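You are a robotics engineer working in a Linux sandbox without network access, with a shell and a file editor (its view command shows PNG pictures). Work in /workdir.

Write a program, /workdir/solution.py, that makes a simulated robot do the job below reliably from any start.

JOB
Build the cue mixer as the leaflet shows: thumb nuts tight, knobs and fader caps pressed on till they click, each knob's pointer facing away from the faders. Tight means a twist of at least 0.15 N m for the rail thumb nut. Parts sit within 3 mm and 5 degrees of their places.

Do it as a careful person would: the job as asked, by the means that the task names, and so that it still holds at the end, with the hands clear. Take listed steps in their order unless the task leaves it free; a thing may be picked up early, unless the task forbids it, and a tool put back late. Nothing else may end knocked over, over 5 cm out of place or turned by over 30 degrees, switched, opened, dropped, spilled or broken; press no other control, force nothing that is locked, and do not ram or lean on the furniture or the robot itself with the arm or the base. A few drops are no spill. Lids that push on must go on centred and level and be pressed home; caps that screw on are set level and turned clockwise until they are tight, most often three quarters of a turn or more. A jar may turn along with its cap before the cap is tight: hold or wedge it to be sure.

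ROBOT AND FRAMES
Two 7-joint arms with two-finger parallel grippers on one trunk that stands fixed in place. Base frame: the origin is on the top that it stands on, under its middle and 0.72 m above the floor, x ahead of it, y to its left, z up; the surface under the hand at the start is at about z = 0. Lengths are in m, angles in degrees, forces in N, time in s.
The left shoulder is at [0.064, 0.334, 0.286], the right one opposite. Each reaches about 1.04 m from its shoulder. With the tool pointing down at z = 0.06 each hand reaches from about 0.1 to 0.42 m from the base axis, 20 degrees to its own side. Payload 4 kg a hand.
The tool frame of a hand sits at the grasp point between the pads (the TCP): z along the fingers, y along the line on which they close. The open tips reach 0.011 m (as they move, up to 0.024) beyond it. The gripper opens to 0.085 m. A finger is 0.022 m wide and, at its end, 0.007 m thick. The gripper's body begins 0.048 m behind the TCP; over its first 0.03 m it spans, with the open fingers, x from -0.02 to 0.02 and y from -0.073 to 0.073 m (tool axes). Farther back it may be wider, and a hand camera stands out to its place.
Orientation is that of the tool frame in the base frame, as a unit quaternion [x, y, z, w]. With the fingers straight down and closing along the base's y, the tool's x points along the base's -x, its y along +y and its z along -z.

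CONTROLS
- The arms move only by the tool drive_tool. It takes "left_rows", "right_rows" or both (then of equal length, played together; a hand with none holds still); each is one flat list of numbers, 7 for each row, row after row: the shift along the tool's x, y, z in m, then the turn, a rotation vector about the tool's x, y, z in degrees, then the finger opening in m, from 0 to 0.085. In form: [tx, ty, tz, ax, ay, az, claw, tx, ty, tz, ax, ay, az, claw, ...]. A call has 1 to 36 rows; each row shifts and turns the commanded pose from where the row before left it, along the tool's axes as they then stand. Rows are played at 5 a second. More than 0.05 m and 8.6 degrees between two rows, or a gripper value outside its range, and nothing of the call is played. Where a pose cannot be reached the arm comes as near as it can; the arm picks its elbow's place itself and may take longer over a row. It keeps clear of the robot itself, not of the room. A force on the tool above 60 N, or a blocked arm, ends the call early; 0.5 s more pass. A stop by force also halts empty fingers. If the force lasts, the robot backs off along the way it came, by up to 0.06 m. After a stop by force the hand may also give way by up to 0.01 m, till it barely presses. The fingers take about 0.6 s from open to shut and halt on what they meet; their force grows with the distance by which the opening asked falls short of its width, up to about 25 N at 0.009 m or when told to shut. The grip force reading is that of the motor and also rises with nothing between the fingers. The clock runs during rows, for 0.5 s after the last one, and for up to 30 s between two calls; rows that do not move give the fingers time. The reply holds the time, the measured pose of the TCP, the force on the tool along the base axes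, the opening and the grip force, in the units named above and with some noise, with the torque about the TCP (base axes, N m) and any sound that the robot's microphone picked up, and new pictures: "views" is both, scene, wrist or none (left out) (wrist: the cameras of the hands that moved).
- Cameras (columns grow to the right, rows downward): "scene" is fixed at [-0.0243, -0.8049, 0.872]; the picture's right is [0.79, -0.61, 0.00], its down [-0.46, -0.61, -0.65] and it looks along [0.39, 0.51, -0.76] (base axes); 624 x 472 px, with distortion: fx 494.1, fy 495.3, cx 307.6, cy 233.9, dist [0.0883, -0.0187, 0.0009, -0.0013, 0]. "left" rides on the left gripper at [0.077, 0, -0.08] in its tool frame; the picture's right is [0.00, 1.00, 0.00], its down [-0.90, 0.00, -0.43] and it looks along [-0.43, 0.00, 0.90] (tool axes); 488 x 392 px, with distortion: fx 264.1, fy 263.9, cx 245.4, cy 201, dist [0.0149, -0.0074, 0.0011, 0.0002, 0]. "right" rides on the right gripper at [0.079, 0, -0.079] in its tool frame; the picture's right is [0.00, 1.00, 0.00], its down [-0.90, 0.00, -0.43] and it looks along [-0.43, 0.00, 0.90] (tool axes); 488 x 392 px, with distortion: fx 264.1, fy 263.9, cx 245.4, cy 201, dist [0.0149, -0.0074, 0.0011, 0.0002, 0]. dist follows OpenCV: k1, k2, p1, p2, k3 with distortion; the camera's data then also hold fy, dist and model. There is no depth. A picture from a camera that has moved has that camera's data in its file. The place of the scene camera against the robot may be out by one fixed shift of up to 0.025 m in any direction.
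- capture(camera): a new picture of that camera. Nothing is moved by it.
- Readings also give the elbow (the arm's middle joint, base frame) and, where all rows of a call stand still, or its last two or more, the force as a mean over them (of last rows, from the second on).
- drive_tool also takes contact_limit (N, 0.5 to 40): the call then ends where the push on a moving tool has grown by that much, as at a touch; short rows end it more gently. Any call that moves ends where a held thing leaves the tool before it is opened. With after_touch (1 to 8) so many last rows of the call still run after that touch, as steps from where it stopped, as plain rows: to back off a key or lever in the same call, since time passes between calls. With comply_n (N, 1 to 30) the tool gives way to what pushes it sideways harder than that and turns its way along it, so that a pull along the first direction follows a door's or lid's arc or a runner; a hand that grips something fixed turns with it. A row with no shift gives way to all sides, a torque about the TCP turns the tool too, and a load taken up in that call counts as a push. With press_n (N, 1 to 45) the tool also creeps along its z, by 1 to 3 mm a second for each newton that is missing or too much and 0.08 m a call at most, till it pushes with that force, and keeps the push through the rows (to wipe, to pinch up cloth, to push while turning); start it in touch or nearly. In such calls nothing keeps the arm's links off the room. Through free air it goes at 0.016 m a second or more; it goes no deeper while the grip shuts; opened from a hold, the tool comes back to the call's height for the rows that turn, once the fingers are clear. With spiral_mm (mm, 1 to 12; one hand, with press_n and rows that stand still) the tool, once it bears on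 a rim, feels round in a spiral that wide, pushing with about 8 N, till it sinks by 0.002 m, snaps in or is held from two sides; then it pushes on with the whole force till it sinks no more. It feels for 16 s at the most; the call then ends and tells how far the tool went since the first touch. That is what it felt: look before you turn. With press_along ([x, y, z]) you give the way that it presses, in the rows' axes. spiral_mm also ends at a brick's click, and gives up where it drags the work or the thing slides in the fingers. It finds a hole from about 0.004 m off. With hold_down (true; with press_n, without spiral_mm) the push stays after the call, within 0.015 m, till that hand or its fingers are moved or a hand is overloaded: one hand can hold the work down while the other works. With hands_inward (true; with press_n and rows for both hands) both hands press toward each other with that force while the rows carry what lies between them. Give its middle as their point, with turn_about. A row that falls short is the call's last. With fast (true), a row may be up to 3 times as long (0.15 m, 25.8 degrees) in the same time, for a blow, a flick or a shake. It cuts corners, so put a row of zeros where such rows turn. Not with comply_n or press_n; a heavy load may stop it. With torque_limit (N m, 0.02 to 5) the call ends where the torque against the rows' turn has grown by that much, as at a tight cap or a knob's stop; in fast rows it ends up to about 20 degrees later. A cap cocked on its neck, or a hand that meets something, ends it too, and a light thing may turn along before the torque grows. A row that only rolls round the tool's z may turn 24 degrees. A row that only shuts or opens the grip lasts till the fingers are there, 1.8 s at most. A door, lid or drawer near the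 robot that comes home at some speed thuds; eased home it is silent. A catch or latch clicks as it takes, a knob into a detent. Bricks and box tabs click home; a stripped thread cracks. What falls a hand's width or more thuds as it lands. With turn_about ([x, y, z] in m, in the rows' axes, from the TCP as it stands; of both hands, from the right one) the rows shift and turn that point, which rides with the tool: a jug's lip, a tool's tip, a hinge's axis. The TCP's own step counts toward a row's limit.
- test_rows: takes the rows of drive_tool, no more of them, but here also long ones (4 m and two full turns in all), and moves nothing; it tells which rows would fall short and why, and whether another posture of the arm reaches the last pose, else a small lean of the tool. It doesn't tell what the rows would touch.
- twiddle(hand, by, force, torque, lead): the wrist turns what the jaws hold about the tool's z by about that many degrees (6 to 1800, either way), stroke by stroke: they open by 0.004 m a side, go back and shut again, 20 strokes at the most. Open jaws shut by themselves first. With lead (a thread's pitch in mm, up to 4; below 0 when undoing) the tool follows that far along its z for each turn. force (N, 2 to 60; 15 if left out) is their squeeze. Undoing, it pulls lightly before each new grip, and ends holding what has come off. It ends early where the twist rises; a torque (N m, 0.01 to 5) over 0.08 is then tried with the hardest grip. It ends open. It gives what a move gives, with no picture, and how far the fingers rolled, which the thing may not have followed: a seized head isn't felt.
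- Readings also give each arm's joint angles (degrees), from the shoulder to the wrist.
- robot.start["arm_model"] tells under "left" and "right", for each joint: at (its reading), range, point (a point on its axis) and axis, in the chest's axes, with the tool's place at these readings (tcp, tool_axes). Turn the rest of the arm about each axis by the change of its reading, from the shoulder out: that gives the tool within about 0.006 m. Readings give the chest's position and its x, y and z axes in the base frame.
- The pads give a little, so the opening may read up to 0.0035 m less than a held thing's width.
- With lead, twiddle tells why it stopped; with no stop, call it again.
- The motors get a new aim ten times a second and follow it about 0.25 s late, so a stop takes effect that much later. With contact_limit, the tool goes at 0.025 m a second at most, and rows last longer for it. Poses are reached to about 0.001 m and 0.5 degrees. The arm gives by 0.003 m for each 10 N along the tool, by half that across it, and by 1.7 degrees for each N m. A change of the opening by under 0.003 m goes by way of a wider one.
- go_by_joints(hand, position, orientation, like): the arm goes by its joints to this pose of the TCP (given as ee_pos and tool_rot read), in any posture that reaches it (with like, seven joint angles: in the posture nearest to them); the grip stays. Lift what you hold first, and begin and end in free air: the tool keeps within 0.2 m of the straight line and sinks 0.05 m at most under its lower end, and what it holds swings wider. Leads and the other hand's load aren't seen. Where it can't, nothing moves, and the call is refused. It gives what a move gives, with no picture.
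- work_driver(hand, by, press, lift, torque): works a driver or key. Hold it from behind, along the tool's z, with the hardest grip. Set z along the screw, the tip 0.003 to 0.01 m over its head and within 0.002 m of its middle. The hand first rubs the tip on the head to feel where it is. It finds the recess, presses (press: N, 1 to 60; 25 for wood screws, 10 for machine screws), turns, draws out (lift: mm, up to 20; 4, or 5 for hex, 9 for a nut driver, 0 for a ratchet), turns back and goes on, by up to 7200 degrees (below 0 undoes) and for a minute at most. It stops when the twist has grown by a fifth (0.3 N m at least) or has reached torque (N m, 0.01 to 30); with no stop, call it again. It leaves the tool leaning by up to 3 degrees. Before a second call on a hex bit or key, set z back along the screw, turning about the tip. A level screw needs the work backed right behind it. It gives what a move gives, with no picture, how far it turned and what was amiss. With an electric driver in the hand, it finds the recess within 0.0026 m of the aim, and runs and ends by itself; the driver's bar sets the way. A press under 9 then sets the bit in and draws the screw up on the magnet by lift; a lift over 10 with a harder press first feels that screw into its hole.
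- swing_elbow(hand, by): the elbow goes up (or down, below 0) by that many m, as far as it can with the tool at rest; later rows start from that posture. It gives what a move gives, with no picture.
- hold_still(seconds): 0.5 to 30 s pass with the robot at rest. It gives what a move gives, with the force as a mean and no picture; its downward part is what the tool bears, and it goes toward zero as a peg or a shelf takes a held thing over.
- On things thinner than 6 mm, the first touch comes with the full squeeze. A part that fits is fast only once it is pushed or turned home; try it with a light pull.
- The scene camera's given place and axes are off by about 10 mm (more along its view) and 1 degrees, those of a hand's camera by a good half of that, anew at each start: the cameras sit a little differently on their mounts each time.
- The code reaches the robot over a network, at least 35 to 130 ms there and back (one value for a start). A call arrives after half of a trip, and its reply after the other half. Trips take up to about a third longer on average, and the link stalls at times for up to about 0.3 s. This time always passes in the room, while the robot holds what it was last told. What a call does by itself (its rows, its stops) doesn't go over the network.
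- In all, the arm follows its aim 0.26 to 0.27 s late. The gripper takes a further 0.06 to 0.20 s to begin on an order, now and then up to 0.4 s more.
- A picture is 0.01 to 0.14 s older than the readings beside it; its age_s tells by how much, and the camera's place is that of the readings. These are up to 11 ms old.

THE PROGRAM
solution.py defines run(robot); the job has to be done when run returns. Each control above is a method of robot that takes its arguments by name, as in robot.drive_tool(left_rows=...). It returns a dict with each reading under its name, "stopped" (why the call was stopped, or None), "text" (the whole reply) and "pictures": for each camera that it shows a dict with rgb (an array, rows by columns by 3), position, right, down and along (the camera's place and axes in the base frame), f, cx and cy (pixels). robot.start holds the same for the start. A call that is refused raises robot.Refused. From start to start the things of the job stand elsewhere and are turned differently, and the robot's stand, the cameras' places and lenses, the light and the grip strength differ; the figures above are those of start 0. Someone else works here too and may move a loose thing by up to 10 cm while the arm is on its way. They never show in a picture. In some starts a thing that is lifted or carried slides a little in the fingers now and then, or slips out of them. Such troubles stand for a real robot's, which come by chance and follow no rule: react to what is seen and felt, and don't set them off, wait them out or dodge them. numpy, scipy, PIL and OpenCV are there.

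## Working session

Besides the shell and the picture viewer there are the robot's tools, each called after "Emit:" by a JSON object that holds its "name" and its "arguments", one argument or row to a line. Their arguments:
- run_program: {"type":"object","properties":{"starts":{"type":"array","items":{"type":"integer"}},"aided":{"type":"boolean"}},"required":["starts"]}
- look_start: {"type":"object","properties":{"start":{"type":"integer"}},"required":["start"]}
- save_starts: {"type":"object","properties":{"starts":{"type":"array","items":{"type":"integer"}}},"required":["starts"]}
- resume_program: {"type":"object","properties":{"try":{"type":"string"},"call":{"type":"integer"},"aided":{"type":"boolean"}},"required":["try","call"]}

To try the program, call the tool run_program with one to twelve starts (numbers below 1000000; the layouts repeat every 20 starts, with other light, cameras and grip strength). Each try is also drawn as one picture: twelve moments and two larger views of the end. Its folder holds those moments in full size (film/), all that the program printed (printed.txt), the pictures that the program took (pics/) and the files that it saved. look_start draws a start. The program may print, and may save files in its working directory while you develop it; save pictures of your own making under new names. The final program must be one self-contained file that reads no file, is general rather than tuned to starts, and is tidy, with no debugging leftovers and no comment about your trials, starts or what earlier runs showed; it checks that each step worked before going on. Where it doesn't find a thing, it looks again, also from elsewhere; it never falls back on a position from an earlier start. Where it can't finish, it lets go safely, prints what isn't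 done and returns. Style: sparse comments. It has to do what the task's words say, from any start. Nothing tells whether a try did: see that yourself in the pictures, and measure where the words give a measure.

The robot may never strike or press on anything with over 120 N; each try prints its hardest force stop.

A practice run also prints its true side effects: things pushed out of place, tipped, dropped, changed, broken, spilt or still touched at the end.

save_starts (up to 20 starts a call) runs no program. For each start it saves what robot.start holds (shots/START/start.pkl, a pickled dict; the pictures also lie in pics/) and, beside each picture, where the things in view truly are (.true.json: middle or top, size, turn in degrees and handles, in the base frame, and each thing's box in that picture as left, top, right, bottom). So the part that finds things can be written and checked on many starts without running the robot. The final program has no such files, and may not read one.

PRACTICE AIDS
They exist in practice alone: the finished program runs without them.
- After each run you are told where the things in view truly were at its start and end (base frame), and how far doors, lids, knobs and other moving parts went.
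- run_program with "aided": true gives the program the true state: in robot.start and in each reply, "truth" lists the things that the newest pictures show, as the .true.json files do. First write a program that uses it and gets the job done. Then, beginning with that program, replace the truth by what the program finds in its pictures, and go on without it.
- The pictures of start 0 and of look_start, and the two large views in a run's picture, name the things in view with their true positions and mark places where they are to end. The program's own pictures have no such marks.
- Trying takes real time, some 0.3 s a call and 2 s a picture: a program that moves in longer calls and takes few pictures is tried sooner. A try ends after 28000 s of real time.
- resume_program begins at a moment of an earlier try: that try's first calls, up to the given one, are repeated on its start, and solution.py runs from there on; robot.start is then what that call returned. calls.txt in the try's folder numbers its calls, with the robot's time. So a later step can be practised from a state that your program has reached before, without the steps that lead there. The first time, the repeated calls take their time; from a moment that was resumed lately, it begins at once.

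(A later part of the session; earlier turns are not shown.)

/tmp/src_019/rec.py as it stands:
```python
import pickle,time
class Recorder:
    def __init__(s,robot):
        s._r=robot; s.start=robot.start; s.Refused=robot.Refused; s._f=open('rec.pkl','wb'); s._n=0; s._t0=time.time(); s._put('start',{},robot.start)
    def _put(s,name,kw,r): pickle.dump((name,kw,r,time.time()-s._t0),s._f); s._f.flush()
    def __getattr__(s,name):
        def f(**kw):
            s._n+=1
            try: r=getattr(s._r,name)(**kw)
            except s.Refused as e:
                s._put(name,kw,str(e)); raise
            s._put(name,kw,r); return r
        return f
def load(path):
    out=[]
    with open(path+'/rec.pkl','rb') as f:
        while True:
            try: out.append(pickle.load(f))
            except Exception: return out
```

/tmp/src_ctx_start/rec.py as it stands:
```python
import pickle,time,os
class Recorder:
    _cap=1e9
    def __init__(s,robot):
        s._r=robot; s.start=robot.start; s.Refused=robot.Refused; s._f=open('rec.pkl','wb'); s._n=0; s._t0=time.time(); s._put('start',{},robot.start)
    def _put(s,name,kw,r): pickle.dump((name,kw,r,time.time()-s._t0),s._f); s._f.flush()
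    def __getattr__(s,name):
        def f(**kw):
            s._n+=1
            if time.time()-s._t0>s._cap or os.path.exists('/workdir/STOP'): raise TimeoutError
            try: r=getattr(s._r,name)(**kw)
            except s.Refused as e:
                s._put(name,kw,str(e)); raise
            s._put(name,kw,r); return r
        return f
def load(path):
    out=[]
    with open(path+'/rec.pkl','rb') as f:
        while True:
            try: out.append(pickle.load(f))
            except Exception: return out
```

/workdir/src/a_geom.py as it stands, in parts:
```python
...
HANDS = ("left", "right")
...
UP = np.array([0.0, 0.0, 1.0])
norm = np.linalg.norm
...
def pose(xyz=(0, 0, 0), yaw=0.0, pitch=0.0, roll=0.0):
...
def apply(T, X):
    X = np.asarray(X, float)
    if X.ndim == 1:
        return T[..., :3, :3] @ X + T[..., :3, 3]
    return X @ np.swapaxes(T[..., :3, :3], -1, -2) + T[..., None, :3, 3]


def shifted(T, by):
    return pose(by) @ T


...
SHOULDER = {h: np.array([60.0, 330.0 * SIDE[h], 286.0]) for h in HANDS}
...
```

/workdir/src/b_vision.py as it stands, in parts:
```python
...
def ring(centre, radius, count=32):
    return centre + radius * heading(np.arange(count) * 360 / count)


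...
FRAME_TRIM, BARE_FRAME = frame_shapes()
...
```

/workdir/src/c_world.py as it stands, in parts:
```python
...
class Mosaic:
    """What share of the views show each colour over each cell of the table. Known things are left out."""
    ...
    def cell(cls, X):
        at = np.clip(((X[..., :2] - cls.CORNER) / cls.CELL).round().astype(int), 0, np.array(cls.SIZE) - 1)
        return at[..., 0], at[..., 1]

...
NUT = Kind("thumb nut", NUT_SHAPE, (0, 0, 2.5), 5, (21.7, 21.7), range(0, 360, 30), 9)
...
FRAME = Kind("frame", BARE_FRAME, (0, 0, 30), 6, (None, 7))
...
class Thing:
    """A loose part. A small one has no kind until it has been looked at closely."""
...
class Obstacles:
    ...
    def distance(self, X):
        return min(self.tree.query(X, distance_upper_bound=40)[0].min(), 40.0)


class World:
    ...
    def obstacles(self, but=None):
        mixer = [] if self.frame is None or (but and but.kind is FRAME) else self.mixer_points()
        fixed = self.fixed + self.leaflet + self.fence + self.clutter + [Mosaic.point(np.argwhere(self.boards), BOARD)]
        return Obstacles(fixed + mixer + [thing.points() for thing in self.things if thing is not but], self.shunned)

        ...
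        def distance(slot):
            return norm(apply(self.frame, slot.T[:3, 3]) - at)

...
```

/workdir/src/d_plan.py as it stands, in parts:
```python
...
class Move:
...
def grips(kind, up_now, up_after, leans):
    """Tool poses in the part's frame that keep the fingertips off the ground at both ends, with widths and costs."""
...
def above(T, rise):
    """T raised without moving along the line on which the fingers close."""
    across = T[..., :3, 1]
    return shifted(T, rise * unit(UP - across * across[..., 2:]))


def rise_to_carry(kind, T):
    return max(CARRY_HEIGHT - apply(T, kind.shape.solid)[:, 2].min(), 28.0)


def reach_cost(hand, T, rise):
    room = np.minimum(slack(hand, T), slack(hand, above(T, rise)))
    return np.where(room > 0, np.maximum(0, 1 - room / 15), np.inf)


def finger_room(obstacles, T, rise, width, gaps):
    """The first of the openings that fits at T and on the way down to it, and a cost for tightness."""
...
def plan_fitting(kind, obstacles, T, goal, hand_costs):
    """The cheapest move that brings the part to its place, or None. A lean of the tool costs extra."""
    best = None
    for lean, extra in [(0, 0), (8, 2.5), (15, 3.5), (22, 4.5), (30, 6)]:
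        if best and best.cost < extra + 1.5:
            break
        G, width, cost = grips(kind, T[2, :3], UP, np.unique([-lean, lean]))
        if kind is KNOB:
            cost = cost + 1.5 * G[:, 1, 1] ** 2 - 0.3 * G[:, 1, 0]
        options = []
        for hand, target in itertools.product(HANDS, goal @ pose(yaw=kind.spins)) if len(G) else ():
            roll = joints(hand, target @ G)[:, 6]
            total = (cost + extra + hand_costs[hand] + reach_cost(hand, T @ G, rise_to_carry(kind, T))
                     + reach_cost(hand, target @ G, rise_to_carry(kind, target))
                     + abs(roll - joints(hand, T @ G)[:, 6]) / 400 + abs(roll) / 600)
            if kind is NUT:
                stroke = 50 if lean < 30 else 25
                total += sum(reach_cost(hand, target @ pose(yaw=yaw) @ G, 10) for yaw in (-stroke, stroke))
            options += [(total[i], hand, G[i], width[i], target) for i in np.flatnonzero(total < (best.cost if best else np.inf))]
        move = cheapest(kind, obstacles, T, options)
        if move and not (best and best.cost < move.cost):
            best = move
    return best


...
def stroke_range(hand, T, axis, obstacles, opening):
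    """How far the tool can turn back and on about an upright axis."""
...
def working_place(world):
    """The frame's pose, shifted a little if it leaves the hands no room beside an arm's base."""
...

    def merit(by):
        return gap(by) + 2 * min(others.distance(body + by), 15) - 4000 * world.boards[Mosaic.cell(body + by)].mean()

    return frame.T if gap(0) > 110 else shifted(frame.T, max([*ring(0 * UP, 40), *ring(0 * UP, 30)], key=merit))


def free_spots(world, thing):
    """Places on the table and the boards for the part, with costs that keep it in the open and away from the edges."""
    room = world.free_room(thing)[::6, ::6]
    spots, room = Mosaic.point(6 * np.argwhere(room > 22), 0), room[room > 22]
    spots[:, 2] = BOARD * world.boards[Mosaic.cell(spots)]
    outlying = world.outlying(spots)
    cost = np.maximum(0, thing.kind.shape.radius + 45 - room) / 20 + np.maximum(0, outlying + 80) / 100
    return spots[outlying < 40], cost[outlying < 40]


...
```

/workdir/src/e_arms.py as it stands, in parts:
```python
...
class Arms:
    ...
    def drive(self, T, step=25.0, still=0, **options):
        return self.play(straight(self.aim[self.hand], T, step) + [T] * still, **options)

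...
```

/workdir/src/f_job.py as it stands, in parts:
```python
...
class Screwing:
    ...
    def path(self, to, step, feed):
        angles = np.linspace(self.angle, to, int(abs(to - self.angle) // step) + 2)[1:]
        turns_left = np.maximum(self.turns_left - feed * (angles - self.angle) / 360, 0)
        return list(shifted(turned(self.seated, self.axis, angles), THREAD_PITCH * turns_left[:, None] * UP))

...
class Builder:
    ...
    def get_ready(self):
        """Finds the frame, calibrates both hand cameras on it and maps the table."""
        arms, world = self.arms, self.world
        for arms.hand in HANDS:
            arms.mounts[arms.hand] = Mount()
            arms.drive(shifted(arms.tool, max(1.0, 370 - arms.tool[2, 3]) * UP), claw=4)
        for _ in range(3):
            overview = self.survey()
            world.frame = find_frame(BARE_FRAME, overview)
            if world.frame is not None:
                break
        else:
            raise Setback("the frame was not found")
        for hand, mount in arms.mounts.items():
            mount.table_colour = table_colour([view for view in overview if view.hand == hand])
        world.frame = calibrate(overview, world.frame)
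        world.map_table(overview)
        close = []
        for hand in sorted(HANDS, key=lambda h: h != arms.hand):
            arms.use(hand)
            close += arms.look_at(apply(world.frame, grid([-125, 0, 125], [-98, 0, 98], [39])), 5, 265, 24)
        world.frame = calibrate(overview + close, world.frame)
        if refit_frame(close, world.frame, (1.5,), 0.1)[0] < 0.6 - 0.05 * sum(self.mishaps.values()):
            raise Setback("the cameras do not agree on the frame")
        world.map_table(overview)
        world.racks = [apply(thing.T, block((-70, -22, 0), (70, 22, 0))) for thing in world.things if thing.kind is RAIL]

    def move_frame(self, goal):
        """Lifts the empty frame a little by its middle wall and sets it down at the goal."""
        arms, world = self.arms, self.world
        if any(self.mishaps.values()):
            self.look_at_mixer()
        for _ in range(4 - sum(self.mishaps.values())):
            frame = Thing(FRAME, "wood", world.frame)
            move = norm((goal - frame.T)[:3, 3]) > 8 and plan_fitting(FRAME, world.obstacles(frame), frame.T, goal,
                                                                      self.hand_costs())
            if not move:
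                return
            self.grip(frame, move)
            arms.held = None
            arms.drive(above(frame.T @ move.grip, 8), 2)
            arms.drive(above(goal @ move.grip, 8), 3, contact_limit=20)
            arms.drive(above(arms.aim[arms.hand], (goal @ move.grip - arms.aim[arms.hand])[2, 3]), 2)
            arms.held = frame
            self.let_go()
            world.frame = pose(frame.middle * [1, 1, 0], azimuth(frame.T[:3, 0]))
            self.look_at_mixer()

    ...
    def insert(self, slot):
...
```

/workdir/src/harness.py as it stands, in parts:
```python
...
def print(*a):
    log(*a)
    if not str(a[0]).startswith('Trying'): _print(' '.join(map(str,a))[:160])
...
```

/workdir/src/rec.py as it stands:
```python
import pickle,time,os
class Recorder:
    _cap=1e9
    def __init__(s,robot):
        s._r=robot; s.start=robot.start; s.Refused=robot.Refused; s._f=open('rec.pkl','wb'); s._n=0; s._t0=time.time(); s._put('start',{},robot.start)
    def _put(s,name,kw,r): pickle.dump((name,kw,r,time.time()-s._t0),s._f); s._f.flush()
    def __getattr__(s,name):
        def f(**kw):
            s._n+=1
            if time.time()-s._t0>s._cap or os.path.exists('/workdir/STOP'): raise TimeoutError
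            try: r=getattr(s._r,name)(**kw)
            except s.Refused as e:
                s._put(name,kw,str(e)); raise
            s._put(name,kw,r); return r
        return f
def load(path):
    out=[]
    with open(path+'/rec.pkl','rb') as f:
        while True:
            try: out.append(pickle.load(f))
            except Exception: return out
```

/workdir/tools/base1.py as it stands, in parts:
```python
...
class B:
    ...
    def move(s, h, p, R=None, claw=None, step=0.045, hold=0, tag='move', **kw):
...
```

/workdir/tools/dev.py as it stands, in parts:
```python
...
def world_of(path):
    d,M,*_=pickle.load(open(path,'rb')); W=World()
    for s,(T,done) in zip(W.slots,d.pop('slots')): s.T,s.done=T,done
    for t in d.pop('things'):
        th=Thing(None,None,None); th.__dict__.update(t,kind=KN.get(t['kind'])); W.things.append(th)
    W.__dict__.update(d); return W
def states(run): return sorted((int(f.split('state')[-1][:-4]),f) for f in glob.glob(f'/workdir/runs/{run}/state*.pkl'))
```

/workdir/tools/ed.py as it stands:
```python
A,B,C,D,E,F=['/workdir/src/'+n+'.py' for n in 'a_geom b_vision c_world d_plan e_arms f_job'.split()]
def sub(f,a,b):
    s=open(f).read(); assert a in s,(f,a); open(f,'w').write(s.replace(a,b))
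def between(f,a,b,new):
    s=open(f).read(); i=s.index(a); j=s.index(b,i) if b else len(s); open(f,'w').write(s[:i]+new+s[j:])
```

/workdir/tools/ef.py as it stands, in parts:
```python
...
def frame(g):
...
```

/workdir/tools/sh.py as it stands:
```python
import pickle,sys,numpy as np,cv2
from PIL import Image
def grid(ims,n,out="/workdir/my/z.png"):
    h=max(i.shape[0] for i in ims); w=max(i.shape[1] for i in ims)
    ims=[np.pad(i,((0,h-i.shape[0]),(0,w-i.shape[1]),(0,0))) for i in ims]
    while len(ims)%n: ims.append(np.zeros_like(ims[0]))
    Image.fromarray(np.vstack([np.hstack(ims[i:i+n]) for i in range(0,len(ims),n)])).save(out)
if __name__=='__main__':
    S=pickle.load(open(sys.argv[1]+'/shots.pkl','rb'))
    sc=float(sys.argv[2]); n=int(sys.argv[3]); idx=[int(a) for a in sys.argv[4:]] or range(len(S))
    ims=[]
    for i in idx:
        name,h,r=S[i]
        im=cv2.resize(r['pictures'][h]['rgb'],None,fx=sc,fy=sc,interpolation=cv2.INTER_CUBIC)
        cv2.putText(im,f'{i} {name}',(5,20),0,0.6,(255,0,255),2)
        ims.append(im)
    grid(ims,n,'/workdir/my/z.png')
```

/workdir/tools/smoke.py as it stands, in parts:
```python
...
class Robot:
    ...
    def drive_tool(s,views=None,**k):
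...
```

```bash
cd /workdir; sed -i 's/\[0\] < 0.6 - 0.05 \* sum/[0] < 0.7 - 0.07 * sum/' src/f_job.py; python3 tools/trace.py 034_start65:59-66,75-80 | cut -c1-170;  python3 tools/trace.py 034_start88:59-67 | cut -c1-170; grep -A7 move_frame runs/034_start88/log.txt runs/034_start93/log.txt -h | cut -c1-100; sed -n 345,425p src/c_world.py; cat /tmp/s1.py
```

```text
== 034_start65
59 gr 155.5 243.6,316.6,117.0 yaw-101 o4.9 g0 F 0.1,-0.5,-0.1 Tz 0.01 q3=1   
60 dr 158.9 243.5,316.9,48.5 yaw-101 o18.9 g0 F -0.1,0.3,0.3 Tz -0.01 q3=1 cont=5  
61 dr 159.9 243.5,317.0,48.2 yaw-101 o6.8 g33 F 0.2,0.6,0.1 Tz 0.08 q3=1   
62 dr 161.2 243.5,317.0,48.2 yaw-101 o6.8 g33 F 1.2,5.9,-12.3 Tz 0.05 q3=1   
63 dr 164.6 273.6,308.9,48.5 yaw-101 o6.8 g33 F -6.8,2.9,-10.2 Tz 0.05 q3=1 cont=20  
64 dr 165.9 273.7,308.9,48.5 yaw-101 o6.8 g32 F -10.7,-3.7,1.9 Tz 0.07 q3=1   
65 dr 167.5 273.6,308.9,48.5 yaw-101 o14.8 g0 F -0.3,-0.4,-0.2 Tz -0.03 q3=1   
66 dr 169.3 283.3,309.1,120.0 yaw-101 o14.8 g0 F 0.8,-0.5,0.4 Tz 0.0 q3=1   
75 dr 200.4 272.6,308.7,48.6 yaw-101 o6.8 g32 F -0.0,-1.8,1.0 Tz 0.03 q3=1   
76 dr 201.8 272.2,308.2,48.8 yaw-101 o6.8 g33 F 2.3,3.5,-11.8 Tz 0.1 q3=1   
77 dr 203.2 274.4,308.1,48.8 yaw-101 o6.8 g33 F -6.5,0.1,-9.2 Tz -0.05 q3=1 cont=20  
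78 dr 204.5 274.4,308.1,48.8 yaw-101 o6.8 g33 F -10.0,-6.1,1.6 Tz -0.07 q3=1   
79 dr 206.1 274.4,308.1,48.8 yaw-101 o15.0 g0 F -0.3,-0.2,-0.3 Tz -0.01 q3=1   
80 dr 207.8 281.3,307.8,118.2 yaw-101 o15.0 g0 F 0.5,0.4,-0.1 Tz 0.0 q3=1   
== 034_start88
59 dr 141.9 329.2,303.0,212.4 yaw30 o2.7 g0 F -0.2,-0.1,-0.0 Tz -0.01 q3=-1   PIC
60 gr 152.5 265.7,317.4,116.7 yaw-1 o2.7 g0 F -0.2,0.3,1.1 Tz -0.03 q3=0   
61 dr 155.9 266.1,315.6,48.9 yaw-1 o19.1 g0 F 0.5,-0.4,1.2 Tz 0.02 q3=-0 cont=5  
62 dr 157.1 265.8,315.8,49.2 yaw-1 o6.8 g30 F -0.3,0.0,0.1 Tz -0.03 q3=-0   
63 dr 158.5 265.8,315.9,49.2 yaw-1 o6.8 g32 F 1.4,3.9,-10.3 Tz -0.03 q3=-0   
64 dr 161.8 297.0,315.7,50.0 yaw-0 o6.8 g31 F -8.5,1.5,-6.7 Tz 0.0 q3=-1 cont=20  
65 dr 163.4 296.9,315.7,50.0 yaw-0 o6.8 g31 F -10.6,-4.4,3.5 Tz -0.05 q3=-1   
66 dr 165.4 296.9,315.6,49.9 yaw-0 o14.9 g0 F 0.1,-0.1,-0.2 Tz 0.01 q3=-1   
67 dr 167.2 306.2,316.0,118.3 yaw-1 o14.9 g0 F 0.2,0.0,-0.2 Tz -0.03 q3=-1   
[59] move_frame
[59] pick right lean 0 open 12 to [306. 317.   0.]
[73] mixer [297.   316.43] -0.33
[73] pick right lean 0 open 12 to [306. 317.   0.]
[89] mixer [297.83 316.06] -0.34
[89] pick right lean 0 open 12 to [306. 317.   0.]
[105] mixer [298.11 315.89] -0.33
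[113] inspect cream True strip [252. 562.  29.] 6
--
[61] move_frame
[61] pick left lean 0 open 12 to [ 340. -205.    0.]
[75] mixer [ 331.   -206.62] 51.14
[75] pick left lean 0 open 12 to [ 340. -205.    0.]
[89] mixer [ 332.75 -205.35] 51.04
[95] inspect cream True strip [208.  33.  31.] 0
[95] pick left lean 0 open 12 to [ 291. -257.   34.]
[102] hold True [ 1.2 -0.  -0.9] 0.1 0
# ---------------------------------------------------------------- what is where

BOARD = 9.0
ONE_SIDE = [0, 1, 2, 3, 8, 9, 10]
BULK_MARGINS = np.array([0, 0, 2, 4, 5, 5, 8])


def lowest_corners(boxes, up):
    """How high over the TCP each of the hand's boxes or its mirror image ends, with that tool direction up."""
    up = np.where([False, True, False], -abs(up), up)
    return (boxes * up[..., None, None, :]).min(-2).sum(-1)


def fixed_points():
    """The arms' bases and the mast between them."""
    foot = [(r, 10) for r in range(0, 50, 10)]
    column = lathe(foot + [(52 if z < 190 else 72, z) for z in range(10, 390, 15)])
    mast = lathe(foot + [(52 if z < 95 else 30, z) for z in range(10, 760, 14)], 24)
    return [column + SHOULDER[hand] * [1, 1, 0] for hand in HANDS] + [mast, block((-130, -25, 95), (73, 25, 116), 10)]


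class Obstacles:
    def __init__(self, points, shunned):
        self.points, self.shunned = np.concatenate(points), shunned
        self.tree = cKDTree(self.points[self.points[:, 2] > BOARD + 0.5])

    def clearance(self, T, opening, shut=None):
        """The least room round the hand, up to 20 mm."""
        boxes = gripper_boxes(opening, shut)[ONE_SIDE]
        room = T[2, 3] + lowest_corners(boxes, T[2, :3])
        X = apply(inv(T), self.points[self.points[:, 2] > room.min() - 28])
        X[:, 1] = abs(X[:, 1])
        X = X[(X[:, 1] < 100) & (abs(X[:, 0] - 30) < 105) & (X[:, 2] < 45)]
        if len(X):
            room = np.minimum(room, np.maximum(boxes[:, None, 0] - X, X - boxes[:, None, 1]).max(2).min(1))
        return min((room - BULK_MARGINS).min(), 20.0)

    def distance(self, X):
        return min(self.tree.query(X, distance_upper_bound=40)[0].min(), 40.0)


class World:
    def __init__(self):
        self.frame = None
        self.slots = leaflet_steps()
        self.things, self.not_found, self.shunned = [], [], []
        self.fixed = fixed_points()
        self.leaflet, self.fence, self.clutter, self.racks = [], [], [], []
        self.top = self.table = self.boards = np.zeros(Mosaic.SIZE, bool)

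    def mixer_points(self):
        return [apply(self.frame, BARE_FRAME.solid)] + [apply(self.frame @ slot.T, slot.kind.shape.solid)
                                                         for slot in self.slots if slot.done]

    def obstacles(self, but=None):
        mixer = [] if self.frame is None or (but and but.kind is FRAME) else self.mixer_points()
        fixed = self.fixed + self.leaflet + self.fence + self.clutter + [Mosaic.point(np.argwhere(self.boards), BOARD)]
        return Obstacles(fixed + mixer + [thing.points() for thing in self.things if thing is not but], self.shunned)

    def free_room(self, but=None):
        """For each cell, the distance to the nearest thing, rail rack, or edge of a board or of the table."""
        free, points = self.table.copy(), self.obstacles(but).points
        for X in self.racks + [points[points[:, 2] != BOARD]]:
            free[Mosaic.cell(X)] = False
        return sum(ndimage.distance_transform_edt(free & level) for level in (self.boards, ~self.boards)) * Mosaic.CELL

    def outlying(self, X):
        """How far each point lies outside the part of the table that the big things span; below zero inside it."""
        known = np.concatenate(self.mixer_points() + self.leaflet + self.fixed[:2] + [Mosaic.point(np.argwhere(self.boards), 0)])
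        outline = cv2.convexHull(known[known[:, 2] < 40, :2].astype(np.float32))
        return -np.array([cv2.pointPolygonTest(outline, (x, y), True) for x, y, _ in X])

    def on_mixer(self, at):
        return (abs(apply(inv(self.frame), at)[:2]) < [135, 108]).all()

    def rules_out(self, kind, T):
        """Whether what looks like a loose part there is one that is fitted already, or a feature of the mixer."""
        T = inv(self.frame) @ T
        if any(slot.done and slot.kind.small == kind.small and norm((slot.T - T)[:3, 3]) < 9 for slot in self.slots):
            return True
        X = abs(apply(T, kind.shape.solid))
import sys,json; sys.path.insert(0,'/workdir/tools')
from dev import *
def frames():
    for s in range(20):
        for f in glob.glob(f'shots/{s}/pics/*.true.json'):
            L=[t for t in json.load(open(f))['things'] if 'frame' in t['name']]
            if L: yield s,pose([1000*L[0]['centre'][0],1000*L[0]['centre'][1],0],L[0]['yaw']); break
if __name__=='__main__':
  for s,F in frames():
    W=World(); W.frame=F
    for slot in W.slots:
        kind=slot.kind; goal=F@slot.T; ob=W.obstacles(); res=[]
        for lean in (0,8,15,22,30,38):
            G,width,cost=grips(kind,UP,UP,[-lean,lean] if lean else [0])
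            for hand in HANDS:
                n=0; best=0; reach=0
                for target in goal@pose(yaw=kind.spins[:1 if kind is NUT else 2]):
                    rise=rise_to_carry(kind,target)
                    for i in (np.flatnonzero(np.isfinite(reach_cost(hand,target@G,rise))) if len(G) else []):
                        reach+=1
                        if finger_room(ob,target@G[i],rise,width[i],(8,4.5))[0]:
                            n+=1
                            if kind is NUT and lean: a,b=stroke_range(hand,target@G[i],goal[:3,3],ob,30); best=max(best,b-a)
                            if not lean and n>3: break
                if reach: res.append(f'{hand[0]}{lean}:{n}/{reach}'+(f'({best})' if best else ''))
                if n and not lean: res=None; break
            if res is None: break
        if res is not None: print(s,slot,goal[:2,3].round(),*res)
        slot.done=True
```

```bash
cd /workdir; ls runs/034_start65/film | head -20; python3 -c "
from PIL import Image
import glob
f=sorted(glob.glob('runs/034_start65/film/*')); im=Image.open(f[-1]); print(im.size,f[-1]); im.thumbnail((900,700)); im.save('my/z.png')"
```

```text
00_0s.png
01_53s.png
02_114s.png
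03_213s.png
04_343s.png
05_481s.png
06_743s.png
07_970s.png
08_1198s.png
09_1475s.png
10_1729s.png
11_2078s.png
(640, 400) runs/034_start65/film/11_2078s.png
```

View /workdir/my/z.png

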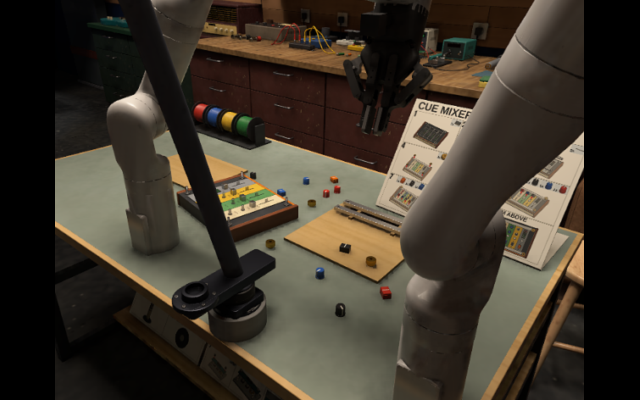

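```bash
cd /workdir; sed -n 60,148p src/a_geom.py; grep -n "^RAIL = \|^STRIP = " src/c_world.py; cat > /tmp/s2.py <<'EOF'
import sys,json; sys.path.insert(0,'/workdir/tools')
from dev import *
def report(W,slots):
    for slot in slots:
        kind=slot.kind; goal=W.frame@slot.T; ob=W.obstacles(); res=[]
        for lean in (0,8,15,22,30,38):
            G,width,cost=grips(kind,UP,UP,[-lean,lean] if lean else [0])
            for hand in HANDS:
                n=0; best=0; reach=0
                for target in goal@pose(yaw=kind.spins[:1 if kind is NUT else 2]):
                    rise=rise_to_carry(kind,target)
                    for i in (np.flatnonzero(np.isfinite(reach_cost(hand,target@G,rise))) if len(G) else []):
                        reach+=1
                        if finger_room(ob,target@G[i],rise,width[i],(8,4.5))[0]:
                            n+=1
                            if kind is NUT and n<6: a,b=stroke_range(hand,target@G[i],goal[:3,3],ob,30); best=max(best,b-a)
                if reach: res.append(f'{hand[0]}{lean}:{n}/{reach}'+(f'({best})' if best else ''))
        print('  ',slot,goal[:2,3].round(),*res)
if __name__=='__main__':
  W=world_of('/workdir/runs/034_start65/state193.pkl')
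  for xy in ((273.6,307.3),(282,309),(286,303)):
    W.frame=pose([*xy,0],79); print(xy); report(W,[W.slots[i] for i in (4,6,8,11)])
EOF
python3 /tmp/s2.py
```

```text
    return v / np.maximum(norm(v, axis=-1, keepdims=True), 1e-9)


def wrap(angle):
    return (angle + 180) % 360 - 180


def azimuth(v):
    return np.degrees(np.arctan2(v[..., 1], v[..., 0]))


def heading(angle):
    a = np.radians(angle)
    return np.stack([np.cos(a), np.sin(a), 0 * a], -1)


def angle_between(a, b):
    return np.degrees(np.arccos(np.clip((unit(a) * unit(b)).sum(-1), -1, 1)))


def turn_between(A, B):
    trace = (A[..., :3, :3] * B[..., :3, :3]).sum((-1, -2))
    return np.degrees(np.arccos(np.clip((trace - 1) / 2, -1, 1)))


def grid(*axes):
    return np.stack(np.meshgrid(*axes, indexing="ij"), -1).reshape(-1, len(axes)).astype(float)


# ---------------------------------------------------------------- arm and gripper

SHOULDER = {h: np.array([60.0, 330.0 * SIDE[h], 286.0]) for h in HANDS}
UPPER_ARM, FOREARM, WRIST = 420.8, 314.3, 309.5
JOINT_SIGNS = {"left": [-1, 1, 1, 1, 1, 1, 1], "right": [1, 1, -1, 1, -1, 1, -1]}
JOINT_LOW = np.array([-150, -60, -1, 12, -120, -113, -160])
JOINT_HIGH = np.array([95, 110, 1, 141.5, 120, 113, 160])


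def joints(hand, T):
    """Elbow-up joint angles for tool poses."""
    w = T[..., :3, 3] - WRIST * T[..., :3, 2] - SHOULDER[hand]
    reach = norm(w, axis=-1)
    bend = np.arccos(np.clip((reach ** 2 - UPPER_ARM ** 2 - FOREARM ** 2) / (2 * UPPER_ARM * FOREARM), -1, 1))
    lift = np.arccos(w[..., 2] / reach) - np.arctan2(FOREARM * np.sin(bend), UPPER_ARM + FOREARM * np.cos(bend))
    forearm = pose(yaw=azimuth(w), pitch=np.degrees(lift + bend))
    M = np.swapaxes(forearm, -1, -2) @ T
    flip = np.where(M[..., 0, 2] < 0, -1, 1)
    wrist = [np.arctan2(flip * M[..., 1, 2], flip * M[..., 0, 2]), flip * np.arccos(np.clip(M[..., 2, 2], -1, 1)),
             np.arctan2(-flip * M[..., 2, 1], flip * M[..., 2, 0])]
    return np.degrees(np.stack([np.radians(azimuth(w)), lift, 0 * lift, bend] + wrist, -1)) * JOINT_SIGNS[hand]


def tool_at(hand, q):
    q = (q * JOINT_SIGNS[hand]).T
    elbow = pose(SHOULDER[hand], q[0], q[1]) @ pose(UPPER_ARM * UP, q[2], q[3])
    return elbow @ pose(FOREARM * UP, q[4], q[5]) @ pose(WRIST * UP, q[6] + 180)


def slack(hand, T):
    """Degrees left to the nearest joint limit; below zero where the pose is out of reach."""
    q = joints(hand, T)
    return np.delete(np.minimum(q - JOINT_LOW, JOINT_HIGH - q), 2, -1).min(-1)


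def fingertip(opening):
    return float(np.interp(opening, [0, 18, 30, 50, 85], [24.0, 24.3, 23.6, 20.9, 11.0]))


def gripper_boxes(opening, shut=None):
    """Low and high corners, in the tool frame, of the fingers as they go from opening to shut, and of the hand."""
    y, inner, tip = opening / 2, (opening if shut is None else shut) / 2, fingertip(opening)
    half = np.array([[(-11, inner, tip - 40), (11, y + 7.5, tip)],
                     [(-10, inner + 5, tip - 46), (10, y + 13, tip - 10)],
                     [(-15, 0, -48), (15, min(y + 38, 73), tip - 45)],
                     [(-20, 0, -100), (20, 60 + 0.3 * y, -48)]])
    rest = [[(-40, -44, -110), (40, 44, -78)], [(40, -28, -115), (105, 28, -66)], [(-46, -46, -350), (76, 46, -110)]]
    return np.concatenate([half, np.sort(half * [1, -1, 1], axis=1), rest])


def corners(low, high):
    return grid(*zip(low, high))


def straight(A, B, step=40.0):
    """Poses from after A up to B."""
    count = max(1, int(np.ceil(max(norm(B[:3, 3] - A[:3, 3]) / step, turn_between(A, B) / 8))))
    D = inv(A) @ B
    whole = np.r_[D[:3, 3], Rotation.from_matrix(D[:3, :3]).as_rotvec(degrees=True)]
    return [nudged(A, whole * i / count) for i in range(1, count + 1)]
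130:STRIP = Kind("strip", STRIP_SHAPE, (0, -6, 14), 5, (12, 14), entry=24)
131:RAIL = Kind("rail", RAIL_SHAPE, (0, 0, 0), 2.7, (16, None), (0, 180), 18)
(273.6, 307.3)
   steel rail at (0, 82) [193. 323.] r0:0/6 r8:0/12 r15:0/6 r22:0/6 r30:0/4 r38:2/2
   brass thumb nut at (-104, 82) [173. 221.] r0:42/63(126) r8:72/126(126) r15:84/132(126) l22:21/21(108) r22:84/132(210) l30:27/30(138) r30:75/115(126) l38:30/36(150) r38:51/69(42)
   brass thumb nut at (104, 82) [213. 425.] l15:21/21(96) r15:18/33(54) l22:27/27(138) r22:27/51(60) l30:33/33(162) r30:27/51(66) l38:39/39(174) r38:27/51(60)
   blue knob at (-22, 57) [213. 297.] r0:42/63 r8:72/129 r15:63/114 l22:21/21 r22:57/99 l30:30/30 r30:51/87 l38:33/34 r38:45/81
(282, 309)
   steel rail at (0, 82) [202. 325.] r0:0/6 r8:6/12 r15:0/6 r22:0/6 r30:4/4 l38:2/2 r38:2/2
   brass thumb nut at (-104, 82) [182. 223.] r0:42/63(132) r8:75/129(132) l15:7/7(42) r15:93/132(192) l22:23/23(120) r22:93/132(192) l30:30/33(144) r30:83/125(126) l38:31/37(150) r38:51/69(42)
   brass thumb nut at (104, 82) [221. 427.] l15:25/25(108) r15:18/33(48) l22:30/30(144) r22:27/51(60) l30:36/36(162) r30:27/51(66) l38:39/39(174) r38:27/51(60)
   blue knob at (-22, 57) [222. 298.] r0:48/63 r8:78/129 l15:7/7 r15:66/108 l22:23/23 r22:57/93 l30:33/33 r30:57/87 l38:36/39 r38:51/81
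(286, 303)
   steel rail at (0, 82) [206. 319.] r0:6/6 r8:12/12 r15:6/6 r22:6/6 r30:4/4 l38:2/2 r38:2/2
   brass thumb nut at (-104, 82) [186. 217.] r0:48/63(144) r8:81/129(132) l15:15/15(66) r15:93/132(198) l22:27/27(126) r22:93/132(198) l30:30/33(144) r30:81/126(126) l38:33/39(150) r38:51/72(42)
   brass thumb nut at (104, 82) [225. 421.] l15:29/29(114) r15:21/36(60) l22:30/30(150) r22:27/51(66) l30:36/36(162) r30:27/51(72) l38:39/39(168) r38:27/51(60)
   blue knob at (-22, 57) [226. 292.] r0:48/63 r8:81/129 l15:13/13 r15:72/114 l22:27/27 r22:63/99 l30:33/33 r30:57/87 l38:36/38 r38:51/81
```

```bash
cd /workdir; cp solution.py /tmp/solution_034.py; cat > solution.py <<'EOF'
import numpy as np
from scipy.spatial.transform import Rotation as Ro
def run(robot):
    r=robot.start; M=Ro.from_quat(r['right_tool_rot']).as_matrix()
    def go(v,n,o=0.0):
        r=robot.drive_tool(right_rows=[*map(float,M.T@np.array(v)/n/1000),0,0,0,o]*n); print(r['right_ee_pos'],r['right_wrist_force'],r['right_torque'],r.get('heard'))
    for i in range(4): go([0,0,4],2)
    go([20,-15,0],6); go([20,-15,0],6); go([20,-15,0],6)
    go([0,0,-8],6); go([0,0,-8],6); go([0,0,0],1,0.015); go([0,0,80],6,0.015)
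EOF
```

```text
(no output)
```

Emit:
{"name": "resume_program", "arguments": {
  "try": "034_start65",
  "call": 61,
  "aided": true
}}

```text
start 65: the program ran to its end; ended at 176 s after 11 calls; force stops 0; side effects: none; picture: runs/035_start65/film.png
truly, at the start (base frame, m): mixer frame middle [0.243, 0.317, 0.03], turned 79.0 degrees; vocal strip middle [0.252, 0.633, 0.029], turned -73.0 degrees; guitar strip middle [0.371, 0.794, 0.027], turned 7.0 degrees; drum strip middle [0.37, 0.508, 0.031], turned -90.0 degrees; master strip middle [0.469, 0.65, 0.031], turned -80.0 degrees; clamp rail middle [0.434, -0.005, 0.021], turned -90.0 degrees; clamp rail middle [0.474, -0.005, 0.021], turned -90.0 degrees; rail thumb nut middle [0.427, 0.183, 0.008], turned 95.0 degrees; rail thumb nut middle [0.289, -0.091, 0.017], turned -175.0 degrees; rail thumb nut middle [0.21, 0.126, 0.008], turned -113.0 degrees; vocal knob middle [0.541, 0.183, 0.009], turned -126.0 degrees; guitar knob middle [0.527, 0.287, 0.009], turned -142.0 degrees; drum knob middle [0.45, 0.432, 0.009], turned -74.0 degrees; vocal knob middle [0.499, 0.19, 0.009], turned 111.0 degrees; guitar knob middle [0.196, -0.028, 0.009], turned 81.0 degrees; drum knob middle [0.133, -0.126, 0.009], turned 150.0 degrees
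truly, at the end (base frame, m): mixer frame middle [0.296, 0.269, 0.03], turned 79.0 degrees; vocal strip middle [0.252, 0.633, 0.029], turned -73.0 degrees; guitar strip middle [0.371, 0.794, 0.027], turned 7.0 degrees; drum strip middle [0.37, 0.508, 0.031], turned -90.0 degrees; master strip middle [0.469, 0.65, 0.031], turned -80.0 degrees; clamp rail middle [0.434, -0.005, 0.021], turned -90.0 degrees; clamp rail middle [0.474, -0.005, 0.021], turned -90.0 degrees; rail thumb nut middle [0.427, 0.183, 0.008], turned 95.0 degrees; rail thumb nut middle [0.289, -0.091, 0.017], turned -175.0 degrees; rail thumb nut middle [0.21, 0.126, 0.008], turned -113.0 degrees; vocal knob middle [0.541, 0.183, 0.009], turned -126.0 degrees; guitar knob middle [0.527, 0.287, 0.009], turned -142.0 degrees; drum knob middle [0.45, 0.432, 0.009], turned -74.0 degrees; vocal knob middle [0.499, 0.19, 0.009], turned 111.0 degrees; guitar knob middle [0.196, -0.028, 0.009], turned 81.0 degrees; drum knob middle [0.133, -0.126, 0.009], turned 150.0 degrees
[0.2433, 0.317, 0.0482] [1.1, 3.5, -6.5] [0.07, -0.03, 0.07] None
[0.2432, 0.3166, 0.0483] [1.6, 5.8, -12.0] [0.23, -0.3, 0.14] None
[0.2428, 0.3148, 0.0483] [1.2, 3.3, -14.1] [0.19, -0.1, 0.05] None
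[0.2428, 0.314, 0.0484] [0.8, 4.8, -13.7] [0.17, -0.08, 0.06] None
[0.2569, 0.2997, 0.0487] [-4.5, 2.0, -11.9] [0.11, 0.11, 0.05] None
[0.2774, 0.2841, 0.0493] [-4.7, 2.3, -13.8] [0.2, 0.08, 0.0] None
[0.2976, 0.2692, 0.0495] [-3.3, 1.6, -13.3] [0.06, -0.09, 0.0] None
[0.2976, 0.2691, 0.0495] [-4.9, -0.9, -8.9] [-0.01, 0.14, 0.07] None
[0.2976, 0.2692, 0.0495] [-8.4, -8.4, 4.2] [-0.16, 0.19, 0.05] None
[0.2976, 0.2691, 0.0495] [0.0, -0.4, -0.9] [0.01, 0.02, -0.01] None
[0.3039, 0.2716, 0.1289] [-0.3, 0.2, 0.9] [0.0, 0.01, 0.0] None
```

```bash
cd /workdir; cp /tmp/solution_034.py solution.py; cat > /tmp/e5.py <<'EOF'
exec(open('tools/ed.py').read())
sub(F,'''        """Lifts the empty frame a little by its middle wall and sets it down at the goal."""''','''        """Takes most of the empty frame's weight by its middle wall and slides it to the goal."""''')
sub(F,'''            arms.drive(above(goal @ move.grip, 8), 3, contact_limit=20)
            arms.drive(above(arms.aim[arms.hand], (goal @ move.grip - arms.aim[arms.hand])[2, 3]), 2)
''','''            for _ in range(3):
                short = (goal @ move.grip - arms.tool)[:3, 3] * [1, 1, 0]
                if norm(short) > 2 and not arms.reply["stopped"]:
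                    arms.drive(shifted(arms.aim[arms.hand], short), 3, contact_limit=20)
            arms.drive(above(arms.tool, (goal @ move.grip - arms.tool)[2, 3]), 2)
''')
sub(F,"[:3, 3]) > 8 and plan_fitting(FRAME","[:3, 3]) > 6 and plan_fitting(FRAME")
sub(D,"(22, 4.5), (30, 6)]","(22, 4.5), (30, 6), (38, 9)]")
between(D,"    def merit(by):","def free_spots",'''    def merit(by):
        way = np.concatenate([body + share * by for share in (0.5, 0.75, 1)])
        return (min(gap(by), 124) - norm(by) / 4 - 6 * max(0, 8 - others.distance(way)) + min(others.distance(body + by), 15)
                - 4000 * world.boards[Mosaic.cell(way)].mean())

    shifts = [by for radius in (30, 45, 60, 75) for by in ring(0 * UP, radius)]
    return frame.T if gap(0) > 118 else shifted(frame.T, max(shifts + [0 * UP], key=merit))


''')
EOF
python3 /tmp/e5.py; cat > /tmp/s3.py <<'EOF'
import sys,os; sys.path.insert(0,'/workdir/tools')
from dev import *
runs={int(r.split('start')[1])%20:r for r in sorted(os.listdir('/workdir/runs')) if os.path.exists(f'/workdir/runs/{r}/cal.pkl') and int(r[:3])>=20 and r!='034_start69'}
for s in sorted(runs):
    W=world_of(states(runs[s])[0][1]); F0=W.frame; W.frame=F=working_place(W)
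    gap=lambda F:min(norm((apply(F,BARE_FRAME.solid)-SHOULDER[h])[:,:2],axis=1).min() for h in HANDS)
    W.frame=F0; d=W.obstacles(Thing(FRAME,'wood',F0)).distance(apply(F,BARE_FRAME.solid)); W.frame=F; c=[]
    for slot in W.slots:
        g=F@slot.T; m=plan_fitting(slot.kind,W.obstacles(),g,g,dict(left=0,right=0)); c.append(round(m.cost) if m else 'X'); slot.done=True
    print(s,runs[s],round(gap(F0)),round(gap(F)),(F-F0)[:2,3].round(),round(d),*c)
EOF
python3 /tmp/s3.py
```

```text
0 027_start60 409 409 [0. 0.] 39 0 0 0 0 0 0 0 0 0 0 0 0 0 0 0 0 0 0 0 0
1 027_start61 187 187 [0. 0.] 23 0 0 0 0 0 0 0 0 0 1 0 0 0 0 0 0 0 0 0 0
2 034_start62 122 122 [0. 0.] 3 0 1 1 0 0 2 0 5 0 0 1 1 1 0 0 0 3 3 1 0
3 027_start63 221 221 [0. 0.] 30 0 0 0 0 0 0 1 1 0 0 0 0 0 0 0 0 0 0 0 0
4 027_start64 148 148 [0. 0.] 23 4 1 0 0 0 0 0 4 0 0 1 1 0 1 1 0 4 0 0 0
5 034_start65 81 125 [45.  0.] 24 0 0 1 2 0 0 0 0 5 0 1 1 1 0 0 0 0 0 1 1
6 027_start66 242 242 [0. 0.] 21 0 0 0 1 0 0 0 0 0 2 0 0 0 0 0 0 0 0 0 1
7 034_start67 158 158 [0. 0.] 38 2 2 0 0 0 0 0 5 0 0 0 0 0 1 1 0 4 0 0 0
8 034_start88 78 123 [45.  0.] 16 0 0 0 0 2 0 4 0 0 0 3 3 1 0 0 1 0 0 0 0
9 020_start49 227 227 [0. 0.] 14 0 0 0 0 0 0 0 0 4 0 0 0 0 0 0 0 0 0 0 0
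10 034_start70 153 153 [0. 0.] 30 0 0 0 0 0 0 0 0 2 0 0 0 0 0 0 0 0 0 0 0
11 034_start71 138 138 [0. 0.] 30 2 0 0 0 0 0 0 5 0 0 0 0 0 1 0 0 4 0 0 0
12 034_start72 167 167 [0. 0.] 15 2 0 0 0 0 0 0 4 0 0 0 0 0 1 1 0 4 0 0 0
13 034_start93 110 135 [30.  0.] 40 0 0 0 0 0 0 0 2 0 0 1 1 1 0 0 0 0 0 0 0
14 034_start74 114 143 [29.  6.] 18 0 0 0 0 0 0 0 0 0 0 0 0 0 0 0 0 1 0 0 0
15 034_start75 184 184 [0. 0.] 40 0 0 0 0 0 0 0 0 0 0 0 0 0 0 0 0 0 0 0 0
16 027_start76 113 143 [30.  0.] 26 0 0 0 0 0 0 0 0 0 0 0 0 0 0 0 0 0 0 0 0
17 034_start77 416 416 [0. 0.] 27 0 0 0 0 0 0 0 0 0 0 0 0 0 0 0 0 0 0 0 0
18 027_start78 271 271 [0. 0.] 32 0 0 0 0 0 0 0 0 0 0 0 0 0 0 0 0 0 0 0 0
19 027_start79 100 125 [25. 17.] 21 0 0 0 0 0 0 0 0 1 0 0 0 0 0 0 0 0 0 0 0
```

```bash
cd /workdir; cat > solution.py <<'EOF'
import numpy as np
from scipy.spatial.transform import Rotation as Ro
def run(robot):
    F=open('out.txt','w')
    def P(*a): print(*a,file=F,flush=True)
    def nut(r):
        p=np.array(r['left_ee_pos'])
        return min([t for t in r['truth'] if 'nut' in t['name']],key=lambda t:np.linalg.norm(np.array(t['centre'])-p))['yaw']
    def yaw(r):
        M=Ro.from_quat(r['left_tool_rot']).as_matrix(); return round(float(np.degrees(np.arctan2(M[1,1],M[0,1]))),1)
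    D=lambda rows,**k: robot.drive_tool(left_rows=rows,**k)
    D([0,0,0,0,0,-3,0]*3); D([0]*6+[0.028]); o=0.013
    r=D([0,0,-0.02,0,0,0,0.028]); D([0]*6+[o]); r=D([0,0,0.001,0,0,0,o]*20,contact_limit=4,views='wrist'); P(r['left_ee_pos'],nut(r))
    r=D([0,0,0,0,0,0,o]*8,press_n=40); P(r['left_wrist_force'],r['left_torque'],r['left_opening'])
    for lim in (0.08,0.1,0.12,0.14,0.16,0.18,0.2,0.23,0.26,0.3):
        D([0,0,-0.002,0,0,0,o]*2); D([0,0,0.001,0,0,0,o]*20,contact_limit=4); r0=D([0,0,0,0,0,0,o]*6,press_n=40,hold_down=True)
        r=D([0,0,0,0,0,2,o]*10,press_n=40,torque_limit=lim,views='wrist'); P(lim,bool(r['stopped']),yaw(r0),yaw(r),nut(r),r0['left_torque'][2],r['left_wrist_force'],r['left_torque'][2],r['left_opening'])
    D([0,0,-0.02,0,0,0,o])
EOF
```

```text
(no output)
```

Emit:
{"name": "resume_program", "arguments": {
  "try": "027_start66",
  "call": 276,
  "aided": true
}}

```text
start 66: the program ran to its end; ended at 800 s after 47 calls; force stops 0; side effects: cm frame is still touched; cm nut0 is still touched; picture: runs/036_start66/film.png
truly, at the start (base frame, m): mixer frame middle [0.43, 0.33, 0.03], turned 178.0 degrees; vocal strip middle [0.37, 0.576, 0.031], turned -90.0 degrees; drum strip middle [0.37, 0.508, 0.031], turned -90.0 degrees; master strip middle [0.37, 0.644, 0.031], turned -90.0 degrees; clamp rail middle [0.434, -0.005, 0.021], turned -90.0 degrees; clamp rail middle [0.474, -0.005, 0.021], turned -90.0 degrees; rail thumb nut middle [0.557, 0.174, 0.008], turned -6.0 degrees; rail thumb nut middle [0.595, 0.27, 0.008], turned -170.0 degrees; rail thumb nut middle [0.312, 0.195, 0.008], turned -177.0 degrees; rail thumb nut middle [0.41, -0.196, 0.008], turned -9.0 degrees; vocal knob middle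 [0.158, 0.061, 0.009], turned 57.0 degrees; guitar knob middle [0.147, 0.228, 0.009], turned 63.0 degrees; drum knob middle [0.427, 0.175, 0.009], turned 10.0 degrees; vocal knob middle [0.276, -0.041, 0.018], turned 142.0 degrees; guitar knob middle [0.237, 0.134, 0.009], turned 146.0 degrees; drum knob middle [0.303, -0.167, 0.009], turned -150.0 degrees
truly, at the end (base frame, m): mixer frame middle [0.43, 0.33, 0.03], turned 178.0 degrees; vocal strip middle [0.496, 0.327, 0.034], turned 178.0 degrees; guitar strip middle [0.452, 0.329, 0.034], turned 178.0 degrees; drum strip middle [0.408, 0.331, 0.034], turned 178.0 degrees; master strip middle [0.364, 0.332, 0.034], turned 178.0 degrees; clamp rail middle [0.427, 0.248, 0.046], turned -2.0 degrees; clamp rail middle [0.434, 0.413, 0.046], turned -2.0 degrees; rail thumb nut middle [0.531, 0.244, 0.057], turned -6.0 degrees; rail thumb nut middle [0.595, 0.27, 0.008], turned -170.0 degrees; rail thumb nut middle [0.312, 0.195, 0.008], turned -177.0 degrees; vocal knob middle [0.158, 0.061, 0.009], turned 57.0 degrees; guitar knob middle [0.147, 0.228, 0.009], turned 63.0 degrees; drum knob middle [0.427, 0.175, 0.009], turned 10.0 degrees; vocal knob middle [0.276, -0.041, 0.018], turned 142.0 degrees; guitar knob middle [0.237, 0.134, 0.009], turned 146.0 degrees; drum knob middle [0.303, -0.167, 0.009], turned -150.0 degrees
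```

```bash
cd /workdir; cp /tmp/solution_034.py solution.py; cat runs/036_start66/out.txt | cut -c1-150
```

```text
[0.53, 0.2439, 0.0892] 3.0
[-10.8, 1.4, 40.1] [0.26, 0.41, 0.05] 0.0151
0.08 True -55.9 -56.6 1.0 0.06 [0.1, -1.0, 0.9] -0.02 0.0128
0.1 True -56.6 -57.0 -1.0 0.06 [-0.6, -0.2, 1.0] 0.0 0.013
0.12 True -57.0 -57.5 -2.0 -0.03 [-1.6, -0.2, 0.7] 0.04 0.0133
0.14 True -57.4 -57.8 -4.0 0.05 [-1.1, -0.2, 0.7] 0.02 0.0131
0.16 True -57.9 -58.1 -5.0 0.09 [-1.2, 0.7, 1.1] -0.01 0.0129
0.18 True -58.2 -58.4 -5.0 0.11 [-0.1, 0.0, 1.8] 0.01 0.0132
0.2 True -58.4 -58.6 -5.0 0.05 [-0.6, 0.5, 1.4] 0.02 0.0128
0.23 True -58.6 -61.6 -5.0 -0.01 [-0.7, 0.4, 1.5] -0.06 0.0132
0.26 False -61.7 -81.5 -6.0 0.1 [-15.9, -0.5, 40.9] 0.28 0.0141
0.3 False -81.9 -102.0 -6.0 0.11 [-0.8, -2.3, 5.4] 0.05 0.0783
```

```bash
cd /workdir; cat > solution.py <<'EOF'
import numpy as np
def run(robot):
    F=open('out.txt','w')
    def P(*a): print(*a,file=F,flush=True)
    def nut(r):
        p=np.array(r['left_ee_pos'])
        return min([t for t in r['truth'] if 'nut' in t['name']],key=lambda t:np.linalg.norm(np.array(t['centre'])-p))['yaw']
    D=lambda rows,**k: robot.drive_tool(left_rows=[float(x) for x in rows],**k)
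    O=0.030
    def roll(a,n,o,dz=0,**k): return D([0,0,dz,0,0,a,o]*n,fast=abs(a)>8,**k)
    def trial(name,a,n,wide=O,reps=1,dz=0,pre=None,about=None):
        D([0]*7); roll(-3,3,0); D([0]*6+[O]); roll(9,1,O)
        for _ in range(reps):
            roll(-a*n/12,6,wide); D([0]*7); f=None
            if pre: f=D(pre+[0])['left_wrist_force']
            r=roll(a,n,0,dz,**({'turn_about':about} if about else {})); g=r['left_wrist_force']; D([0]*6+[O])
            roll(-a*n/12,6,O,-dz*n/6,**({'turn_about':about} if about else {}))
            if pre: D([-x for x in pre]+[O])
        P(name,a,n,nut(D([0]*6+[O],views='wrist')),f,g)
    trial('slow',3,8); trial('slow wide',3,8,0.06); trial('slow x3',3,4,reps=3)
    trial('q',20,4); trial('q wide',20,4,0.06); trial('q x3',20,1,reps=3); trial('q x3',20,4,reps=3); trial('q',24,7)
    try: trial('qq',50,3)
    except Exception as e: P(str(e)[:100]); D([0]*6+[O]); roll(12.5,6,O)
    trial('pull',20,4,dz=-0.0007); trial('pull',3,8,dz=-0.0003)
    trial('side',20,4,pre=[0,0.004,0,0,0,0],about=[0,-0.004,0]); trial('side',20,4,pre=[0,-0.004,0,0,0,0],about=[0,0.004,0]); trial('side',3,8,pre=[0,0.004,0,0,0,0],about=[0,-0.004,0])
    trial('side8',20,4,pre=[0,0.008,0,0,0,0],about=[0,-0.008,0])
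EOF
```

```text
(no output)
```

Emit:
{"name": "resume_program", "arguments": {
  "try": "027_start66",
  "call": 276,
  "aided": true
}}

```text
start 66: the program ran to its end; ended at 971 s after 187 calls; force stops 0; side effects: none; picture: runs/037_start66/film.png
truly, at the start (base frame, m): mixer frame middle [0.43, 0.33, 0.03], turned 178.0 degrees; vocal strip middle [0.37, 0.576, 0.031], turned -90.0 degrees; drum strip middle [0.37, 0.508, 0.031], turned -90.0 degrees; master strip middle [0.37, 0.644, 0.031], turned -90.0 degrees; clamp rail middle [0.434, -0.005, 0.021], turned -90.0 degrees; clamp rail middle [0.474, -0.005, 0.021], turned -90.0 degrees; rail thumb nut middle [0.557, 0.174, 0.008], turned -6.0 degrees; rail thumb nut middle [0.595, 0.27, 0.008], turned -170.0 degrees; rail thumb nut middle [0.312, 0.195, 0.008], turned -177.0 degrees; rail thumb nut middle [0.41, -0.196, 0.008], turned -9.0 degrees; vocal knob middle [0.158, 0.061, 0.009], turned 57.0 degrees; guitar knob middle [0.147, 0.228, 0.009], turned 63.0 degrees; drum knob middle [0.427, 0.175, 0.009], turned 10.0 degrees; vocal knob middle [0.276, -0.041, 0.018], turned 142.0 degrees; guitar knob middle [0.237, 0.134, 0.009], turned 146.0 degrees; drum knob middle [0.303, -0.167, 0.009], turned -150.0 degrees
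truly, at the end (base frame, m): mixer frame middle [0.43, 0.33, 0.03], turned 178.0 degrees; vocal strip middle [0.496, 0.327, 0.034], turned 178.0 degrees; guitar strip middle [0.452, 0.329, 0.034], turned 178.0 degrees; drum strip middle [0.408, 0.331, 0.034], turned 178.0 degrees; master strip middle [0.364, 0.332, 0.034], turned 178.0 degrees; clamp rail middle [0.427, 0.248, 0.046], turned -2.0 degrees; clamp rail middle [0.434, 0.412, 0.046], turned -2.0 degrees; rail thumb nut middle [0.531, 0.244, 0.057], turned -11.0 degrees; rail thumb nut middle [0.595, 0.27, 0.008], turned -170.0 degrees; rail thumb nut middle [0.312, 0.195, 0.008], turned -177.0 degrees; vocal knob middle [0.158, 0.061, 0.009], turned 57.0 degrees; guitar knob middle [0.147, 0.228, 0.009], turned 63.0 degrees; drum knob middle [0.427, 0.175, 0.009], turned 10.0 degrees; vocal knob middle [0.276, -0.041, 0.018], turned 142.0 degrees; guitar knob middle [0.237, 0.134, 0.009], turned 146.0 degrees; drum knob middle [0.303, -0.167, 0.009], turned -150.0 degrees
```

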